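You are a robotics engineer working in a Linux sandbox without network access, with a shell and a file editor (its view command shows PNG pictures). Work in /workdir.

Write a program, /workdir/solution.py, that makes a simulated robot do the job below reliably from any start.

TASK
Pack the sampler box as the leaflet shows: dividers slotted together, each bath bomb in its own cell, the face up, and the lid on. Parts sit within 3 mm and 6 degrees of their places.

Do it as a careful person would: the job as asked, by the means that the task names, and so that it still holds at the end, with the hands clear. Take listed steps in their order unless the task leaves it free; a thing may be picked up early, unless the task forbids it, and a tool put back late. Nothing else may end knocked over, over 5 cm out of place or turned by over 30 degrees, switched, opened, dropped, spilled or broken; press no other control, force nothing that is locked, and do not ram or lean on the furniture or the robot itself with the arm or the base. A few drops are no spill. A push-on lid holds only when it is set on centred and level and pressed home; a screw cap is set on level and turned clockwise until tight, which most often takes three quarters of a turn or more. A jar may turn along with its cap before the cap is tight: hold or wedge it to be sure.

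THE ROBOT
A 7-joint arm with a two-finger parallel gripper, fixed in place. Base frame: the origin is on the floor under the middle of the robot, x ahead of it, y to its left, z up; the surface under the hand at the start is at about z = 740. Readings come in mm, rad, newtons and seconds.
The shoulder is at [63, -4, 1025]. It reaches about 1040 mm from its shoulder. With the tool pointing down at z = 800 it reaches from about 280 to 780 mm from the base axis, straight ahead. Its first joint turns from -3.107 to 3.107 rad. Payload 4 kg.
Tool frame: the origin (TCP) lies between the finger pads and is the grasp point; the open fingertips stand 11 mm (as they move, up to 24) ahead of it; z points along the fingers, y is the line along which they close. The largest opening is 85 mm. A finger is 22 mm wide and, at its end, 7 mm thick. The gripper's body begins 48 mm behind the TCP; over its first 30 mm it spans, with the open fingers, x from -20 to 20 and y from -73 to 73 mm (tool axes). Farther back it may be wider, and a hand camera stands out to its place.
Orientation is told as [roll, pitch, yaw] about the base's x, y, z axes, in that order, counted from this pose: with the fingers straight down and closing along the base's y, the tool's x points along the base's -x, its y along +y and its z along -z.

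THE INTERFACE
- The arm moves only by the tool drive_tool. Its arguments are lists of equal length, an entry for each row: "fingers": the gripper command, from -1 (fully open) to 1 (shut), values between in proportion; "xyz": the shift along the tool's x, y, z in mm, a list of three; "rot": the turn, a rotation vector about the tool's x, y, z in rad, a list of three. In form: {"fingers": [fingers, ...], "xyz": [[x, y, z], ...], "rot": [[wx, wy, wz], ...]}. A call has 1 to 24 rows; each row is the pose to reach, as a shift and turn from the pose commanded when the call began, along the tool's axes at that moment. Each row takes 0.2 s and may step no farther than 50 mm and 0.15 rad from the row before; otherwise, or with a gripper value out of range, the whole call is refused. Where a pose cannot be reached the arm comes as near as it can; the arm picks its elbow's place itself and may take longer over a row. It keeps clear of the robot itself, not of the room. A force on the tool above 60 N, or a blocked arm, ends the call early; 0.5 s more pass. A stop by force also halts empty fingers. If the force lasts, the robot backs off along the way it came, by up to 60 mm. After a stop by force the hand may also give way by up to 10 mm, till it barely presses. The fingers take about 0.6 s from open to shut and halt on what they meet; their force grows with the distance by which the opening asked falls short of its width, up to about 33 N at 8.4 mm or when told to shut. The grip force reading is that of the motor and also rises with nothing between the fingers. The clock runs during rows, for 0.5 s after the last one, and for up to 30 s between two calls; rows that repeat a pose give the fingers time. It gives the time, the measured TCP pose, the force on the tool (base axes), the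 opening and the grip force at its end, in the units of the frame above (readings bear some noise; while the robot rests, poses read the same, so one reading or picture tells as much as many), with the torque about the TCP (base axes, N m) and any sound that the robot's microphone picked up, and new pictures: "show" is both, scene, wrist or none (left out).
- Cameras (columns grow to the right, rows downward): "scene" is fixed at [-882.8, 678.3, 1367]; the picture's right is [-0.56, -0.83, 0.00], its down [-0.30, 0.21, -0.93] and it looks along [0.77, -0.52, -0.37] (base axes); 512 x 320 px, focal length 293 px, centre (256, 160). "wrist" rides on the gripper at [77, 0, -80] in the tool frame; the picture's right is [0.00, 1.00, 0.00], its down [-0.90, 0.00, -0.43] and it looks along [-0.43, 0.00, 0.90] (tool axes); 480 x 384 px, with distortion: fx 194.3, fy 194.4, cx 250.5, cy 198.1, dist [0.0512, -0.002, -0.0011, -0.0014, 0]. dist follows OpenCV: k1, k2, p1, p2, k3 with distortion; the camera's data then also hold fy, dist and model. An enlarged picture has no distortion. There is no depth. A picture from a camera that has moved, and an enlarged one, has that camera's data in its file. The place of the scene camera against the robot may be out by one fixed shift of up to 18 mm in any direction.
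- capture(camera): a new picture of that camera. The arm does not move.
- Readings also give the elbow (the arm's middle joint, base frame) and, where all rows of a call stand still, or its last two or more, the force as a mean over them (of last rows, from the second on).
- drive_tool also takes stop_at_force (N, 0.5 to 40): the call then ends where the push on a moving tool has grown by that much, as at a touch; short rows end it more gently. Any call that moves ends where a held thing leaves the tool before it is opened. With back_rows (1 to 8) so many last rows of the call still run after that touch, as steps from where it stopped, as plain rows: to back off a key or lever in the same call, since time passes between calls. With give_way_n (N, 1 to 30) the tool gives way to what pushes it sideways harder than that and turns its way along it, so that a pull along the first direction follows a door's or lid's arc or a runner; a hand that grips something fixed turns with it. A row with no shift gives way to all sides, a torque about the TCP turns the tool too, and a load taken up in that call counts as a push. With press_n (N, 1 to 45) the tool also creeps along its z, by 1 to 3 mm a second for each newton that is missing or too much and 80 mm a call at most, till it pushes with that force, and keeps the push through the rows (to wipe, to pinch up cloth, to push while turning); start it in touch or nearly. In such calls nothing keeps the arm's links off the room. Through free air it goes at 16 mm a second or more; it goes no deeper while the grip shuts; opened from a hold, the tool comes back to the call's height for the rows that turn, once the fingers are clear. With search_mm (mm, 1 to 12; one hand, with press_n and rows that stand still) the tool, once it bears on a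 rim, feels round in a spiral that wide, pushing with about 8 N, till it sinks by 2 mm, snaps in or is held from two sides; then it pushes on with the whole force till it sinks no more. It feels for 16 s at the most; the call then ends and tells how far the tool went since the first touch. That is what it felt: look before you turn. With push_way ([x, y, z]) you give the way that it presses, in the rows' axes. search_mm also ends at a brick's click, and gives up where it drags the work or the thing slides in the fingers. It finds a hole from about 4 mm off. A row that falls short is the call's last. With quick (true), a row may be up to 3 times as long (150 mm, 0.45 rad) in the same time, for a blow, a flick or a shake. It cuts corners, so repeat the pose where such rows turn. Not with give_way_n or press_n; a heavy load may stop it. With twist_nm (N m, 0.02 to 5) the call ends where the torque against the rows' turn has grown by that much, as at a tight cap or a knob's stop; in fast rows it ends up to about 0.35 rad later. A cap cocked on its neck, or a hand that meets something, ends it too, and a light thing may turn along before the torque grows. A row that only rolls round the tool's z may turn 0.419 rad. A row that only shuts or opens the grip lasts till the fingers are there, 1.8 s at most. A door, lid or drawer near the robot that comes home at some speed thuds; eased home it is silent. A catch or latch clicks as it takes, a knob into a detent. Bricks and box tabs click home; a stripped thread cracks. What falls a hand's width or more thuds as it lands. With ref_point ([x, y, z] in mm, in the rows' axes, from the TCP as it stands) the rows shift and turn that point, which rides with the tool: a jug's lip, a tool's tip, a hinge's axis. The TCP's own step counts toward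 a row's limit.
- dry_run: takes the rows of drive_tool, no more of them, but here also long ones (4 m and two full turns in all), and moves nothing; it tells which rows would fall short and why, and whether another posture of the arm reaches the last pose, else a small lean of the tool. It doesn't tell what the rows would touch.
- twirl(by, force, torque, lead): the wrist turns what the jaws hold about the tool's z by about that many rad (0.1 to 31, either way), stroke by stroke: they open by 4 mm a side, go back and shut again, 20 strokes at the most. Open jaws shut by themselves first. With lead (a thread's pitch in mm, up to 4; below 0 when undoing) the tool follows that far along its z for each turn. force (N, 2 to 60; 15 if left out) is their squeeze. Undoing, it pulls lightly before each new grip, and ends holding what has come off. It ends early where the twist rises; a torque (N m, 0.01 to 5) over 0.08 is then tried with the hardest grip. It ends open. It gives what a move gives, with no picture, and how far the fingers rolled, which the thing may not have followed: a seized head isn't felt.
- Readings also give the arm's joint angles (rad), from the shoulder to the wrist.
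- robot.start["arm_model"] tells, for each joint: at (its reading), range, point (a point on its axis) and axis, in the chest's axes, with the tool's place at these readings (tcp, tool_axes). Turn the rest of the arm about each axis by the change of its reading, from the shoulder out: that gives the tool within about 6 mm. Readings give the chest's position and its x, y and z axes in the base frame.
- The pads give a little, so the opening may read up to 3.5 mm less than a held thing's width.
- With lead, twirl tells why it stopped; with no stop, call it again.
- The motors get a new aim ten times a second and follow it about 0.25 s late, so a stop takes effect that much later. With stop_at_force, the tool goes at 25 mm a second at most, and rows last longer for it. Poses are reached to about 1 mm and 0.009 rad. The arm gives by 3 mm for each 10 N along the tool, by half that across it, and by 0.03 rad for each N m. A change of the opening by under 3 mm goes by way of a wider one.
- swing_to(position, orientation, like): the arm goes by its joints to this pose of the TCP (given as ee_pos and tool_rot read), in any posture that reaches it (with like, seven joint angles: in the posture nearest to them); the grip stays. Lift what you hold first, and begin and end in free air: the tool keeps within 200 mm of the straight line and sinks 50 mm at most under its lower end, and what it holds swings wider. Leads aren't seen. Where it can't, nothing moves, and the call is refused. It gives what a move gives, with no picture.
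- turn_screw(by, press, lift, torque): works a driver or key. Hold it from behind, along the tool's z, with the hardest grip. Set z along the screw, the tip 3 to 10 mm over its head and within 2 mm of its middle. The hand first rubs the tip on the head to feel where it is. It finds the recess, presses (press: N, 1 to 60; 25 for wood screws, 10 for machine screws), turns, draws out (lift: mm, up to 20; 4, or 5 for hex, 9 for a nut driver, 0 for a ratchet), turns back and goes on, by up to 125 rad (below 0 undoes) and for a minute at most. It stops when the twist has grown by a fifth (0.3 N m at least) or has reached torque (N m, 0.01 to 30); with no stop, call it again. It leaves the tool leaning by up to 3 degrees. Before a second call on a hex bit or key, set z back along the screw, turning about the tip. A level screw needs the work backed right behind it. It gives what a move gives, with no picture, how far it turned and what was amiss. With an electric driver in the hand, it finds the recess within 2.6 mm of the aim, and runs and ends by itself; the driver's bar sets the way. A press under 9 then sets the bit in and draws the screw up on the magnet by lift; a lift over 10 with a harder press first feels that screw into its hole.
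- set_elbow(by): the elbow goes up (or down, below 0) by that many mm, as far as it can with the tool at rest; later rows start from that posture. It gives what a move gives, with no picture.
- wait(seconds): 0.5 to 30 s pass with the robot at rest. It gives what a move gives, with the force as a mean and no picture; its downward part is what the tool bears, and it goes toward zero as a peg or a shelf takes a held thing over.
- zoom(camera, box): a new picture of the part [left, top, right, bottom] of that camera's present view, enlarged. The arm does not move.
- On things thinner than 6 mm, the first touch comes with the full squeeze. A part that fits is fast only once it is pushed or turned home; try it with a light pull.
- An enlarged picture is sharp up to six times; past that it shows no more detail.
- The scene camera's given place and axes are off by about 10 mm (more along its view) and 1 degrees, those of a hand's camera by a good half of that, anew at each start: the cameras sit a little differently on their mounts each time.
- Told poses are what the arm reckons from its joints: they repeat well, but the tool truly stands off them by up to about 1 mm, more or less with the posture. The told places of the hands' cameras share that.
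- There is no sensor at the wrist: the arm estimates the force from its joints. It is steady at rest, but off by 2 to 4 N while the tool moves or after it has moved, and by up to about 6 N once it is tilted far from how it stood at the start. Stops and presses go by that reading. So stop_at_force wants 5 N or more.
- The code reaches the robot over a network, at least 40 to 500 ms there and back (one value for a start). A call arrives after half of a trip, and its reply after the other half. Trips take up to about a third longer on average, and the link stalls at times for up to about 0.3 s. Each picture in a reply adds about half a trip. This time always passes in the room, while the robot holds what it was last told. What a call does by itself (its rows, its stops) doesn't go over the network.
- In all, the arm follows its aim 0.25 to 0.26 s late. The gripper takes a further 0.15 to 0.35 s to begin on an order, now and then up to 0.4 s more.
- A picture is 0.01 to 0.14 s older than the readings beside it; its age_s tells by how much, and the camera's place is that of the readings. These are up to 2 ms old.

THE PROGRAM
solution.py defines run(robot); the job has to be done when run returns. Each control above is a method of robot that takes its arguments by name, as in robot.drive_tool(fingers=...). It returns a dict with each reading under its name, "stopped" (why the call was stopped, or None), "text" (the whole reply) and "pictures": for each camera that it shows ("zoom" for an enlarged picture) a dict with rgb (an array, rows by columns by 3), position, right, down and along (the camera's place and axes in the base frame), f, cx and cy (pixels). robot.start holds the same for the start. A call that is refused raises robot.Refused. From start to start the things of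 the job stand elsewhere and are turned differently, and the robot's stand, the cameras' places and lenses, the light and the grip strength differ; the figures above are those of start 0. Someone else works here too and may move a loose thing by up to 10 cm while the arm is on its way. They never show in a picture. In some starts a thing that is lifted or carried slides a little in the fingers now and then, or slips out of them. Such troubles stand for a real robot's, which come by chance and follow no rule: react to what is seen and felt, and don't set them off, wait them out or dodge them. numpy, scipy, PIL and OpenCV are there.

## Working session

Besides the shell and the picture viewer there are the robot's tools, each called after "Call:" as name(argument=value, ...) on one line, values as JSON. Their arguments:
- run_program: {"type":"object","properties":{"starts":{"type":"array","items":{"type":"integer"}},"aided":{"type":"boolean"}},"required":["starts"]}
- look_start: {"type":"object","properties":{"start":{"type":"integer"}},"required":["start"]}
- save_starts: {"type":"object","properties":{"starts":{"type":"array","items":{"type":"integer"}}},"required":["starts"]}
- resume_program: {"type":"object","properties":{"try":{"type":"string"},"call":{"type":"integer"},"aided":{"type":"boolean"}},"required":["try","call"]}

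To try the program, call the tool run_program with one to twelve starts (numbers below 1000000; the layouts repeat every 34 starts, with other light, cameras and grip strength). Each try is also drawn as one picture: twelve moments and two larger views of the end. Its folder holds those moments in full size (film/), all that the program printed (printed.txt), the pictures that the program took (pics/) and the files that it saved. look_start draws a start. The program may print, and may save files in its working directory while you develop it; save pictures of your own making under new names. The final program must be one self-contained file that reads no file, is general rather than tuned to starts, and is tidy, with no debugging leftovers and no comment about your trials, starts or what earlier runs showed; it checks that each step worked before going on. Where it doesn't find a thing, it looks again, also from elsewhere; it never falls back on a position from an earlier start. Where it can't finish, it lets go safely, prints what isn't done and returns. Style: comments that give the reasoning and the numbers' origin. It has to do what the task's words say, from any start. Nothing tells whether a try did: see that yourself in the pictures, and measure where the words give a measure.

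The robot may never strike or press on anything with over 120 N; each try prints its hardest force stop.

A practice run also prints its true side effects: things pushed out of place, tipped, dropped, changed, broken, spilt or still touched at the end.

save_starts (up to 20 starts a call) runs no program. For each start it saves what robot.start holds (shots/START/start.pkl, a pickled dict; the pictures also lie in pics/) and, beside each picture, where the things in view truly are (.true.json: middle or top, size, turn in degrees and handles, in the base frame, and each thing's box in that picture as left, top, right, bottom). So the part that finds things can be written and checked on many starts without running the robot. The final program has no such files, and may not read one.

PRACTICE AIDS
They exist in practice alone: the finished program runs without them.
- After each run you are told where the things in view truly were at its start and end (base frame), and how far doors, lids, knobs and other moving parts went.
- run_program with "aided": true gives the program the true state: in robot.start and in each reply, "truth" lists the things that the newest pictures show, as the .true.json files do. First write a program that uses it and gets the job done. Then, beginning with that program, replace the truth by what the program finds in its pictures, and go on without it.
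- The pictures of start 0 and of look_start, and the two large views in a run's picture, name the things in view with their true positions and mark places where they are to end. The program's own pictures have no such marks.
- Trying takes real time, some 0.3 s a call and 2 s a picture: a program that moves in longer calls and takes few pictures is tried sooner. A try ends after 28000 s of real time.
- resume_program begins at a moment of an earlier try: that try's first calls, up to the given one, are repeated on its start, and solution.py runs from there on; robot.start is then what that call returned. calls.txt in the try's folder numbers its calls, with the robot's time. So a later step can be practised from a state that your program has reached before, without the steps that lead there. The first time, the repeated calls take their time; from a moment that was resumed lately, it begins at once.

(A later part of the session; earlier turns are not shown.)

```bash
cd /workdir && cat src/a_shapes.py src/b_vision.py
```

```text
"""Packs the sampler box: teal dividers, gold dividers, three rows of bath bombs, lid.

Everything is found with the wrist camera: first roughly, in a survey from high up,
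then closely, by fitting each part's known outline to a near picture.  The camera's
mount is calibrated on the box's dots.  Each part is measured again in the fingers
before it goes in, and in the box afterwards.  A bath bomb that lies off its dot is
nudged there, one that has rolled over is stood up, and a step that failed is done anew.

Units are mm, rad and N.  A pose is a 4x4 matrix in the base frame.
"""
from collections import Counter
from contextlib import suppress
from types import SimpleNamespace

import cv2
import numpy as np
from scipy.ndimage import gaussian_filter1d, map_coordinates
from scipy.optimize import least_squares
from scipy.spatial.transform import Rotation

rad = np.radians
inv = np.linalg.inv
norm = np.linalg.norm


class Mishap(Exception):
    """A step did not work out; the text says how."""


class Bump(Mishap):
    """The hand met something where nothing was known to be."""


class Short(Mishap):
    """The arm did not get to a pose."""


class NoRoom(Mishap):
    """No pose of the hand is both within reach and clear of things."""


# ---------------------------------------------------------------- geometry

UP = np.array([0.0, 0.0, 1.0])


def wrap(angle, period=2 * np.pi):
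    return (angle + period / 2) % period - period / 2


def unit(v):
    return v / norm(v, axis=-1, keepdims=True)


def frame(place=(0, 0, 0), turn=(0, 0, 0)):
    """Pose from a place and a rotation vector."""
    pose = np.eye(4)
    pose[:3, :3] = Rotation.from_rotvec(turn).as_matrix()
    pose[:3, 3] = place
    return pose


def upright(place, yaw=0.0):
    return frame(place, yaw * UP)


def yaw_of(pose):
    return np.arctan2(pose[..., 1, 0], pose[..., 0, 0])


def tilt_of(pose):
    return np.arccos(np.clip(pose[2, 2], -1, 1))


def apply(pose, points):
    return points @ pose[:3, :3].T + pose[:3, 3]


def shifted(poses, by):
    poses = poses.copy()
    poses[..., :3, 3] += by
    return poses


def apart(a, b):
    """Distance and angle between poses."""
    trace = (a[..., :3, :3] * b[..., :3, :3]).sum((-1, -2))
    return (norm(a[..., :3, 3] - b[..., :3, 3], axis=-1),
            np.arccos(np.clip((trace - 1) / 2, -1, 1)))


def grid(*axes):
    """All combinations of the values, one to a row."""
    return np.stack(np.meshgrid(*axes, indexing='ij'), -1).reshape(-1, len(axes)).astype(float)


def ring(radius, z, count):
    angle = np.arange(count) * 2 * np.pi / count
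    return np.c_[radius * np.cos(angle), radius * np.sin(angle), np.full(count, float(z))]


def fourfold(points):
    return np.vstack([apply(upright((0, 0, 0), k * np.pi / 2), points) for k in range(4)])


def hand_poses(rows):
    """Tool poses from rows of x, y, z, heading, pitch, roll.

    With all angles zero the fingers point down and the camera is on the +x side.
    The heading turns the camera's side about the vertical; a positive pitch swings
    the fingers toward that side, which lifts the camera.
    """
    rows = np.atleast_2d(rows)
    poses = np.tile(np.eye(4), (len(rows), 1, 1))
    turn = Rotation.from_euler('ZYX', rows[:, 3:] * [1, -1, 1])
    poses[:, :3, :3] = turn.as_matrix() * [1, -1, -1]
    poses[:, :3, 3] = rows[:, :3]
    return poses


# ---------------------------------------------------------------- the kit
# Sizes were measured in close pictures.  A part's origin is the middle of its underside.

TABLE = 740.0           # from the robot's description; the calibration refines it
FLOOR, RIM = 4.0, 46.0  # the box's floor and rim above the table
CELL = 56.65            # from one dot on the box's floor to the next
WALL = 84.0             # from the box's middle to the inside of a wall
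DIVIDER = 28.0          # a divider's height
LID_TOP, LID_SEAT = 20.5, 28.0  # lid's top face above its edge; that edge above the table

# The dots' colours by cell.  The box's x runs along the purple dots, as do its guides.
DOTS = {(-1, 1): 'pink', (0, 1): 'blue', (1, 1): 'green',
        (-1, 0): 'purple', (0, 0): 'gold', (1, 0): 'purple',
        (-1, -1): 'green', (0, -1): 'blue', (1, -1): 'pink'}

# Hue (degrees), usual and greatest strength of each colour in the plane of log(R/G) and
# log(B/G), counted from the table's own colour, so that light and colour cast drop out.
# The bath bombs are pastel: what is more vivid than they are is something else.
COLOURS = {'pink': (28, 0.22, 0.75), 'purple': (70, 0.25, 0.9), 'blue': (131, 0.3, 0.75),
           'green': (-148, 0.2, 0.75), 'teal': (176, 0.45, 9), 'gold': (-76, 0.45, 9)}


def block(centre, half, rounding=0.0):
    """An obstacle: a cuboid, grown all round by the rounding."""
    return frame(centre), np.array(half, float), rounding


def square_edges(layer, across, along, z, way):
    """Edge samples on a square's four sides; the layer falls outward (1) or inward (-1)."""
    points = grid([across], along, [z])
    same = np.ones((len(points), 1))
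    return layer, fourfold(points), fourfold(same * [way, 0, 0]), fourfold(same * [0, 1, 0])


def dot_edges(cell, colour):
    out = ring(1, 0, 12)
    return colour, 9.8 * out + [*np.multiply(cell, CELL), FLOOR], out, np.cross(UP, out)


def kind(name, **facts):
    """What is known of a kind of thing.

    marks     (colour, points, weight): where that colour shows (+) and where not (-)
    least     the score of those marks from which it counts as found
    rest      how high above the table it stands at first (pans: 4), and the doubt of that
    yaws      the turns to try when scanning for it
    hull      corners of its convex body, whose outline shows in its colour
    edges     further edges: (layer, points, way in which the layer falls, tangents)
    solids    its body as an obstacle;  balls: the same as spheres, when it is carried
    symmetry  the turn about its axis after which it fits its place again
    skew      the cost of going in at any other turn
    headings  the hand's headings to choose from;  leans: its (pitch, roll)
    hold      the height on its axis that the fingers aim at, and how far short they stop
    width     the opening that is read when it is held; opening, squeeze, release: as asked
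    play      how far it may move in the fingers, along and about the tool's axes
    lift      the height by which it is clear of what it stood in
    entry     the height above its place at which it is clear of the box
    drops     for a bath bomb, the heights above its place at which it may be let go
    dome      for a bath bomb, the sphere that its top is part of: height of the middle, radius
    spreads   the openings with which the fingertips may be set on that top to nudge it
    bite      how much deeper they go after the touch
    """
    return SimpleNamespace(**{'name': name, 'hull': None, 'edges': [], 'drops': None, 'skew': np.inf, **facts})


FIXED = 1e-3  # a doubt so small that a fit leaves that part of a pose alone


def every(step, span=360):
    return rad(np.arange(0, span, step))


BOX = kind(
    'box', yaws=every(4, 180),
    # Half way up between a dot and a bath bomb lying on it: either will do.
    marks=[(colour, ring(4, 12, 3) + [*np.multiply(cell, CELL), 0], 1 / 9)
           for cell, colour in DOTS.items()],
    # The rim, 168 inside and 174 outside, is lit from above: brighter than all around it.
    edges=[square_edges('light', across, np.linspace(-76, 76, 20), RIM, way)
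           for across, way in ((WALL, -1), (WALL + 3, 1))],
    solids=[block((x, y, RIM / 2), (1.5 if x else 87, 1.5 if y else 87, RIM / 2))
            for x, y in ((85.5, 0), (-85.5, 0), (0, 85.5), (0, -85.5))]
    # The pairs of posts that guide the teal dividers.
    + [block((x, y, 18), (3.5, 8, 18)) for x, y in grid([-80.5, 80.5], [-CELL / 2, CELL / 2])])
EMPTY_BOX = kind('box', edges=BOX.edges + [dot_edges(*dot) for dot in DOTS.items()])

# The leaflet is an A3 sheet that leans back by 28 degrees over a 420 x 193 base, on two
# ribs.  It is known by its three teal pictures of the lid.  Its solids are grown by
# 8 mm, as it is only seen from afar.
SHEET = frame((0, -96.5, 3), (rad(62), 0, 0))
SHEET_SIZE = (420.0, 297.0)
LID_PICTURES = np.array([[(-123.5, 84, 0), (-60, 70, 0), (-78, 12, 0), (-141.5, 26, 0)],
                         [(67, 79, 0), (137, 79, 0), (137, 9, 0), (67, 9, 0)],
                         [(33, 159, 0), (80, 148.5, 0), (67.5, 105, 0), (20.5, 115.5, 0)]])


def on_sheet(scale):
    """The lid pictures' corners, drawn toward their middles or pushed away from them."""
    middles = LID_PICTURES.mean(1, keepdims=True)
    points = apply(SHEET, (middles + scale * (LID_PICTURES - middles)).reshape(-1, 3))
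    points[:, 2] = np.round(points[:, 2] / 10) * 10  # few heights make for a quick scan
    return points


def sheet_edges(share):
    corners = apply(SHEET, LID_PICTURES)
    sides = (np.roll(corners, -1, 1) - corners).reshape(-1, 3)
    return ('teal', corners.reshape(-1, 3) + share * sides,
            np.cross(SHEET[:3, 2], unit(sides)), unit(sides))


LEAFLET = kind(
    'leaflet', yaws=every(3), marks=[('teal', on_sheet(0.55), 1), ('teal', on_sheet(1.4), -1)],
    edges=[sheet_edges(share) for share in (0.15, 0.3, 0.7, 0.85)],
    solids=[(SHEET @ frame((0, 148.5, 0)), np.array([210, 148.5, 1.5]), 8.0)]
    + [block((x, 0.165 * z, z), (2, 96.5 - 0.36 * (z - 22), 22), 8.0)
       for x in (-126, 126) for z in range(22, 264, 44)])


def divider(colour):
    """A card 166 x 3 x 28 with bevelled corners.

    The fingers pinch it flat, so the hand can only lean in the card's own plane.
    """
    along = np.linspace(-70, 70, 13)
    return kind(
        colour + ' divider', colour=colour, least=0.18, rest=(FLOOR, 0.5), yaws=every(2, 180),
        marks=[(colour, grid(along, [0], [25]), 0.7),
               (colour, grid(along, [-16, 16], [25]), -1),
               (colour, grid([-80, -77, 77, 80], [0], [25]), 0.3),
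               (colour, grid([-92, -89, -86, 86, 89, 92], [0], [25]), -0.4)],
        hull=np.vstack([grid([-x, x], [-1.5, 1.5], [z])
                        for x, z in ((81, 0), (83, 2), (83, 24), (80.5, DIVIDER))]),
        solids=[block((0, 0, 14), (83, 1.5, 14))],
        balls=grid(np.linspace(-76, 76, 9), [0], [7, 21], [7]),
        symmetry=np.pi, headings=every(180), leans=rad(grid(range(-15, 36, 5), [0])),
        hold=(14, 0), width=3, opening=18, squeeze=0, release=14,
        play=(3, 0.7, 1.5, 0.005, 0.01, 0.01), lift=36, entry=46)


def round_bomb(colour):
    """A ball of radius 19 on a small flat; a belt of radius 20 runs round its middle, 17 up.

    Belt and fingers together are too wide for a cell, so it is held by the fingertips
    3.5 above its middle (from 6 on it pops out), and let go just over the floor.
    """
    return kind(
        colour + ' bath bomb', colour=colour, least=0.45, rest=(2, 3), yaws=[0.0],
        marks=[(colour, ring(13.5, 18, 12), 1), (colour, ring(30, 18, 16), -1)],
        hull=np.vstack([ring(19 * np.cos(a), 17 + 19 * np.sin(a), 36) for a in rad(np.arange(-60, 81, 10))]
                       + [ring(19.9, z, 36) for z in (15.5, 18.5)]),
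        solids=[block((0, 0, 17), (0, 0, 0), 20)], balls=np.array([[0, 0, 19, 19.0]]),
        symmetry=rad(15), headings=every(15),
        leans=rad(np.vstack([grid(range(-15, 16, 5), range(-15, 16, 5)),
                             grid(range(20, 61, 8), [-15, 0, 15])])),
        hold=(17, 3.5), width=35.2, opening=48, squeeze=27, release=36,
        play=(3, 0.5, 0.3, FIXED, FIXED, FIXED), lift=15, entry=44,
        drops=np.arange(3, 15), dome=(17, 19), spreads=(15, 18, 21, 25, 28), bite=0.5)


TAPER = 0.85  # where it is held, a round bath bomb narrows by this much for each mm further up


def rolling(turn):
    """The motion that turns a round bath bomb about its middle by a rotation vector."""
    return frame(17 * UP, turn) @ frame(-17 * UP)


TEAL, GOLD = divider('teal'), divider('gold')
ROUND = {colour: round_bomb(colour) for colour in ('pink', 'blue', 'green', 'purple')}

# The face: a straight band of radius 21 and height 10 under a dome that ends at 21.  Only the
# band gives a hold, and band and fingers are wider than a cell: it is let go over the dividers.
FACE = kind(
    'face bath bomb', colour='gold', least=0.4, rest=(2, 3), yaws=[0.0],
    marks=[('gold', ring(16, 12, 12), 1), ('gold', ring(30, 10, 16), -1)],
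    hull=np.vstack([ring(r, z, 36) for r, z in
                    ((21, 0), (21, 10), (18, 14.5), (14, 18), (8, 20.3), (2, 21))]),
    solids=[block((0, 0, 5), (5, 5, 0), 16)], balls=np.array([[0, 0, 16, 16.0]]),
    symmetry=np.pi, skew=25, headings=every(15),
    leans=rad(np.vstack([grid(range(-18, 43, 6), [0])])),
    hold=(4.5, 0), width=41, opening=54, squeeze=31, release=47,
    play=(2, 0.5, 1.5, FIXED, FIXED, FIXED), lift=15, entry=20,
    drops=np.arange(20, 36), dome=(-4.5, 26), spreads=(25, 29), bite=2)
# Points on the two lenses of its glasses, which lie along its x.
LENSES = np.vstack([ring(r, 18, 4 * r) + [x, 3.8, 0] for r in (2, 4, 6) for x in (-9.3, 9.3)])
FACE_YAW = rad(59)  # of the glasses in the box, as the leaflet draws them

# The lid is 182 square, crossed by ribbons 18.4 wide, and is carried by its bow.
LID = kind(
    'lid', colour='teal', least=0.5, rest=(FLOOR, 2), yaws=every(3, 90),
    marks=[('teal', fourfold(grid([20, 50, 82], [20, 50, 82], [LID_TOP])), 1),
           ('teal', fourfold(grid([104], [-60, 60], [LID_TOP])), -0.5),
           ('teal', fourfold(grid([35, 60, 85], [0], [LID_TOP])), -0.5)],
    hull=grid([-91, 91], [-91, 91], [0, LID_TOP]),
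    edges=[square_edges('teal', 9.2, np.r_[-86:-31:6, 32:87:6], LID_TOP, -1)],
    solids=[block((0, 0, 11), (91, 91, 11)), block((0, 0, 25), (0, 0, 0), 20)],
    balls=grid(np.linspace(-82, 82, 6), np.linspace(-82, 82, 6), [11], [13]),
    symmetry=np.pi / 2, headings=every(45), leans=rad(grid(range(0, 37, 3), [0])),
    hold=(25, 0), width=42, opening=62, squeeze=0, release=58,
    play=(4, 4, 4, 0.04, 0.04, 0.04), lift=25, entry=26)


class Thing:
    """One thing on the table, in the hand or in the box."""

    def __init__(self, its_kind, pose, score=1.0):
        self.kind, self.pose, self.score = its_kind, pose, score
        self.roll = np.zeros(3)  # how a round bath bomb has rolled; its pose stays upright
        self.handy = False       # whether it was set down here to be taken anew

    @property
    def place(self):
        return self.pose[:3, 3]

    @property
    def shape(self):
        """Its kind, with the hull turned as it has rolled."""
        return kind(**{**vars(self.kind), 'hull': apply(rolling(self.roll), self.kind.hull)})

    def bounds(self, margin):
        """Corners of a cuboid around it, with a margin at the sides."""
        x, y, z = self.kind.hull.max(0) if self.kind.hull is not None else (87, 87, RIM)
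        return apply(self.pose, grid([-x - margin, x + margin], [-y - margin, y + margin], [0, z]))
< truncated lines 345-366 >
...   return np.interp(gap, [20, 42, 60, 85], [24, 22.3, 18.8, 11])


def finger_edges(gap):
    """Points (tool frame) on the fingers' outer edges.

    Measured by pushing a wall with them: each is a pad, 22 x 7, backed from 6 above its
    tip by a spine that is 13.4 wide and brings it to a thickness of 14.
    """
    def outer(half, thickness, first):
        edge = np.vstack([grid([-half, half], [0], np.arange(0, 30)),
                          grid(np.linspace(-half, half, 7), [0], [0])])
        return (edge + [0, gap / 2 + thickness, first - tip_ahead(gap)]) * [1, 1, -1]

    finger = np.vstack([outer(11, 7, 0), outer(6.7, 10.7, 5.8), outer(6.7, 13.9, 8)])
    return np.vstack([finger, finger * [1, -1, 1]])


def finger_balls(gap, side):
    """Spheres (x, y, z, radius; tool frame) for one finger: pad, spine and linkage."""
    y, tip = gap / 2, tip_ahead(gap)
    pad = grid([-7.5, 7.5], [y + 3.5], tip - np.array([3.5, 14, 25]), [3.5])
    spine = grid([0], [y + 7], tip - np.array([13, 24]), [7])
    links = [[0, y + 10, tip - 42, 14], [0, y + 20, tip - 57, 15],
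             [0, 53, -65, 20], [0, 25, -68, 22]]
    return np.vstack([pad, spine, links]) * [1, side, 1, 1]


def hand_balls(gap):
    """The whole hand: fingers, body, camera and cable plug, the last three with 3 mm to spare."""
    body = [[0, 48, -88, 21], [0, -48, -88, 21], [62, 25, -155, 27], [62, -25, -155, 27],
            [82, 0, -92, 31], [55, 0, -105, 23], [-50, 0, -118, 27]]
    return np.vstack([finger_balls(gap, 1), finger_balls(gap, -1), body,
                      grid([0], [0], range(-105, -320, -35), [49])])


# ---------------------------------------------------------------- pictures

class Eyes:
    """What all pictures share: the camera's true seat, the table's colour, the leaflet."""

    def __init__(self):
        self.mount = np.eye(4)   # true camera in the frame of the told one
        self.neutral = np.zeros(2, np.float32)
        self.sheet = None        # pose of the leaflet's sheet, which hides things

    def hidden(self, eye, points):
        """Whether the sheet stands between the eye and the points."""
        if self.sheet is None:
            return np.zeros(np.broadcast(eye, points).shape[:-1], bool)
        to_sheet = inv(self.sheet)
        a, b = apply(to_sheet, eye), apply(to_sheet, points)
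        share = a[..., 2:] / (a[..., 2:] - b[..., 2:] + 1e-9)
        hit = a + share * (b - a)
        return ((a[..., 2] * b[..., 2] < 0) & (abs(hit[..., 0]) < SHEET_SIZE[0] / 2)
                & (hit[..., 1] > -10) & (hit[..., 1] < SHEET_SIZE[1]))


def camera_pose(data):
    pose = frame(data['position'])
    u, _, v = np.linalg.svd(np.array([data['right'], data['down'], data['along']]).T)
    pose[:3, :3] = u @ v  # the told axes are rounded
    return pose


def to_pixels(data, local):
    """Points in the camera's axes to (column, row); OpenCV's lens model."""
    depth = np.maximum(local[..., 2], 1e-3)
    x, y = np.clip(local[..., 0] / depth, -3, 3), np.clip(local[..., 1] / depth, -3, 3)
    if 'dist' in data:
        k1, k2, p1, p2, k3 = data['dist']
        r2 = np.minimum(x * x + y * y, 4)  # the polynomial turns back far outside the picture
        k = 1 + r2 * (k1 + r2 * (k2 + r2 * k3))
        x, y = (x * k + 2 * p1 * x * y + p2 * (r2 + 2 * x * x),
                y * k + 2 * p2 * x * y + p1 * (r2 + 2 * y * y))
    return np.stack([data['cx'] + data['f'] * x, data['cy'] + data.get('fy', data['f']) * y], -1)


class Picture:
    """A wrist picture that can be read at points in space."""

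    def __init__(self, eyes, data, hand, gap):
        self.eyes, self.data, self.hand, self.gap = eyes, data, hand, gap
        self.told = camera_pose(data)
        # A light blur takes out the grain; the 8 keeps dark pixels from seeming coloured.
        rgb = cv2.GaussianBlur(data['rgb'].astype(np.float32), (0, 0), 0.6 * max(1, data['f'] / 300))
        self.light = rgb.mean(2) / np.percentile(rgb.mean(2), 80)
        self.chroma = np.log((rgb[..., [0, 2]] + 8) / (rgb[..., 1:2] + 8))
        self.layers = {}

    @property
    def camera(self):
        return self.told @ self.eyes.mount

    @property
    def eye(self):
        return self.camera[:3, 3]

    def pixels(self, points):
        # The told centre counts from the picture's corner, array indices from a pixel's middle.
        return to_pixels(self.data, apply(inv(self.camera), points)) - 0.5

    def fingers(self):
        """Mask of the pixels that the fingers cover."""
        mask = np.zeros(self.light.shape, np.uint8)
        around = unit(grid([-1, 1], [-1, 1], [-1, 1])) * 1.5
        for side in (1, -1):
            balls = finger_balls(self.gap, side)
            for group in (balls[:6], balls[6:9], balls[8:]):
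                shell = (group[:, None, :3] + group[:, None, 3:] * around).reshape(-1, 3)
                corners = np.round(self.pixels(apply(self.hand, shell))).astype(np.int32)
                cv2.fillConvexPoly(mask, cv2.convexHull(corners), 1)
        return mask > 0

    def erase(self, corners):
        """Takes the colour out of a convex body, so that it is not taken for something else."""
        hull = cv2.convexHull(np.round(self.pixels(corners)).astype(np.int32))
        mask = cv2.fillConvexPoly(np.zeros(self.light.shape, np.uint8), hull, 1)
        self.chroma[mask > 0] = self.eyes.neutral
        self.layers = {}

    def layer(self, name):
        """Brightness, or how much of a colour each pixel has (1 is usual); NaN on the fingers."""
        if name not in self.layers:
            if name == 'light':
                value = self.light.copy()
            else:
                hue, usual, most = COLOURS[name]
                c, s = np.cos(rad(hue)), np.sin(rad(hue))
                chroma = self.chroma - self.eyes.neutral
                # Nothing is left 34 degrees off the hue; neighbouring hues are 36 or more apart.
                strength = chroma @ [c, s] - 1.5 * abs(chroma @ [-s, c])
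                value = np.maximum(np.minimum(strength / usual, (most - norm(chroma, axis=-1)) / 0.05), 0)
            value[self.fingers()] = np.nan
            self.layers[name] = value
        return self.layers[name]

    def read(self, name, points):
        """A layer's values at these points; NaN where they are not seen."""
        where = np.moveaxis(self.pixels(points)[..., ::-1], -1, 0)
        value = map_coordinates(self.layer(name), where, order=1, cval=np.nan, prefilter=False)
        value[self.eyes.hidden(self.eye, points)] = np.nan
        return value


SCAN_STEP = 3.0  # as wide as a divider, so that none falls between the grid's lines


def top_view(pictures, layer, xy, z):
    """A layer mapped onto a level plane; steep and near views count most."""
    points = np.dstack([xy, np.full(xy.shape[:2], z)])
    total, weights = 0.0, 1e-12
    for picture in pictures:
        value = np.minimum(picture.read(layer, points), 1)
        weight = np.isfinite(value) * (100 / norm(points - picture.eye, axis=-1)) ** 6
        total, weights = total + weight * np.nan_to_num(value), weights + weight
    view = (total / weights).astype(np.float32)
    return 0.8 * view + 0.2 * cv2.GaussianBlur(view, (0, 0), 2)  # so that a match peaks in its middle


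def scan(pictures, its_kind, middle, radius, count=1):
    """The best matches of a kind's colour marks around a place: (score up to 1, pose)."""
    n = int(radius / SCAN_STEP)
    pad = int(max(norm(points[:, :2], axis=1).max() for _, points, _ in its_kind.marks) / SCAN_STEP) + 1
    axis = np.arange(-n - pad, n + pad + 1) * SCAN_STEP
    xy = np.stack(np.meshgrid(middle[0] + axis, middle[1] + axis, indexing='ij'), -1)
    views = {key: top_view(pictures, key[0], xy, middle[2] + key[1])
             for key in {(layer, z) for layer, points, _ in its_kind.marks for z in points[:, 2]}}
    best = np.full((2 * n + 1, 2 * n + 1), -1, np.float32)
    best_yaw = np.zeros_like(best)
    for yaw in its_kind.yaws:
        score = np.zeros_like(best)
        for layer, points, weight in its_kind.marks:
            cells = np.round(apply(upright((0, 0, 0), yaw), points) / SCAN_STEP).astype(int) + pad
            for (i, j, _), z in zip(cells, points[:, 2]):
                score += weight / len(points) * views[layer, z][i:i + 2 * n + 1, j:j + 2 * n + 1]
        best_yaw[score > best] = yaw
        best = np.maximum(best, score)
    xy, found = xy[pad:-pad, pad:-pad], []
    for _ in range(count):
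        at = np.unravel_index(best.argmax(), best.shape)
        pose = upright((*xy[at], middle[2]), float(best_yaw[at]))
        found.append((float(best[at]), pose))
        # No second match inside this one: blank its body and 22 mm around it.
        half = abs(its_kind.hull).max(0)[:2] if its_kind.hull is not None else np.zeros(2)
        local = (xy - pose[:2, 3]) @ pose[:2, :2]
        best[(abs(local) < half * [1.5, 1] + 18).all(-1)] = -1
    return found


def outline(picture, corners):
    """Samples on a convex body's outline: points, outward normals and tangents."""
    order = cv2.convexHull(picture.pixels(corners).astype(np.float32), returnPoints=False)[:, 0]
    points, tangents = [], []
    for a, b in zip(corners[order], corners[np.roll(order, -1)]):
        count = int(norm(b - a) / 6) + 1
        points += [a + (b - a) * (k + 0.5) / count for k in range(count)]
        tangents += [unit(b - a)] * count
    points, tangents = np.array(points), np.array(tangents)
    normals = unit(np.cross(points - picture.eye, tangents))
    normals *= np.sign(((points - corners.mean(0)) * normals).sum(1))[:, None]
    return points, normals, tangents


def find_edges(picture, its_kind, pose, reach):
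    """Looks for a kind's edges within reach of where the pose puts them.

    Each edge found spans a plane with the eye.  Gives the model's points (its own
    frame), the normals of those planes, the edges' contrast, and how many were in view.
    """
    groups = [(layer, apply(pose, points), way @ pose[:3, :3].T, along @ pose[:3, :3].T)
              for layer, points, way, along in its_kind.edges]
    if its_kind.hull is not None:
        groups.append((its_kind.colour, *outline(picture, apply(pose, its_kind.hull))))
    # Edges are as soft as the pixels are large, or about 1 mm at the best.
    soft = max(1.0, 1.2 * norm(pose[:3, 3] - picture.eye) / picture.data['f'])
    step = soft / 4
    offsets = np.arange(-int(reach / step) - 4, int(reach / step) + 5) * step
    found, in_view = [], 0
    for layer, points, ways, tangents in groups:
        line = points[:, None] + offsets[:, None] * ways[:, None]
        profile = np.mean([picture.read(layer, line + t * tangents[:, None]) for t in (-0.8, 0, 0.8)], 0)
        seen = np.isfinite(profile).all(1)
        in_view += seen.sum()
        fall = -gaussian_filter1d(np.nan_to_num(profile), 1.6, order=1, mode='nearest') * 4
        peak = fall[:, 3:-3].argmax(1) + 3
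        left, top, right = (fall[np.arange(len(peak)), peak + k] for k in (-1, 0, 1))
        good = seen & (top > np.maximum(left, right)) & (top > (0.02 if layer == 'light' else 0.05))
        exact = offsets[peak] + step * (left - right) / (2 * (left - 2 * top + right) - 1e-9)
        planes = unit(np.cross(points + exact[:, None] * ways - picture.eye, tangents))
        contrast = np.minimum(top / (0.12 if layer == 'light' else 0.25), 1)
        found.append(np.c_[apply(inv(pose), points), planes, contrast][good])
    found = np.vstack(found)
    return found[:, :3], found[:, 3:6], found[:, 6], in_view


def fit(pictures, its_kind, pose, doubt, reaches=(6, 4, 2.5, 1.5, 1.5), axes=None):
    """Refines a pose on the edges in the pictures.

    doubt: how far the pose may be out along and about its own axes, or the given ones.
    Also gives the share of the edge samples in view that lie on the result, in the
    worst picture.
    """
    first, share = pose, 0.0
    turn = np.eye(6) if axes is None else np.kron(np.eye(2), axes.T @ pose[:3, :3])
    stiff = turn.T / np.square(doubt) @ turn
    for reach in reaches:
        edges = [find_edges(picture, its_kind, pose, reach) for picture in pictures]
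        points, planes, contrast = (np.concatenate([e[k] for e in edges]) for k in range(3))
        eyes = np.vstack([np.tile(p.eye, (len(e[0]), 1)) for p, e in zip(pictures, edges)])
        if len(points) < 8:
            return first, 0.0
        for _ in range(5):
            miss = ((apply(pose, points) - eyes) * planes).sum(1)
            local = planes @ pose[:3, :3]
            slope = np.c_[local, np.cross(points, local)]
            # Edges are good to about 0.5 mm; those far off belong to something else.
            weight = contrast / (1 + (miss / (reach / 3)) ** 2) ** 2 / 0.5 ** 2
            moved = inv(first) @ pose
            drift = np.r_[moved[:3, 3], Rotation.from_matrix(moved[:3, :3]).as_rotvec()]
            change = -np.linalg.solve(slope.T * weight @ slope + stiff,
                                      slope.T @ (weight * miss) + stiff @ drift)
            pose = pose @ frame(change[:3], change[3:])
        hits = np.split(abs(miss) < 1.0, np.cumsum([len(e[0]) for e in edges])[:-1])
        share = min(hit.sum() / max(e[3], 12) for hit, e in zip(hits, edges))
    return pose, share


def turn_face(picture, pose):
    """The face's pose, turned so that its lenses lie where the gold is missing; None if they don't show."""
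    poses = [upright(pose[:3, 3], yaw) for yaw in every(1)]
    gold = np.nan_to_num(picture.read('gold', np.array([apply(p, LENSES) for p in poses])), nan=1)
    gold = gaussian_filter1d(np.minimum(gold, 1).mean(1), 3, mode='wrap')
    return poses[gold.argmin()] if np.ptp(gold) > 0.25 else None


def find_belt(picture, middle):
    """The clearest crease that runs across a round bath bomb: its depth (percent) and its axis.

    The belt meets the ball in a dark hairline, 2.5 beside the middle.  Upright, that
    line hugs the outline and is not counted.  The marbling shows least in the
    strongest of the three colours.
    """
    scale = picture.data['f'] / norm(middle - picture.eye)
    light = 100 * np.log(picture.data['rgb'].max(2).astype(np.float32) + 8)
    picture.layers['crease'] = np.clip(cv2.GaussianBlur(light, (0, 0), 0.45 * scale)
                                       - cv2.GaussianBlur(light, (0, 0), 0.2 * scale), -1.2, 1.2)
    turns = Rotation.from_euler('ZY', grid(every(2), rad(np.arange(44, 137, 2)))).as_matrix()
    best = np.zeros(len(turns))
    for beside in (1.75, 2.5, 3.25):  # the middle itself is only known to about 0.7
        points = ring(19.3, beside, 64) @ turns.transpose(0, 2, 1)
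        facing = points @ unit(picture.eye - middle) > 0.6 * 19.3
        depth = np.zeros(facing.shape)
        depth[facing] = np.nan_to_num(picture.read('crease', points[facing] + middle))
        best = np.maximum(best, depth.sum(1) / np.maximum(facing.sum(1), 16))
    return best.max(), turns[best.argmax(), :, 2]
```

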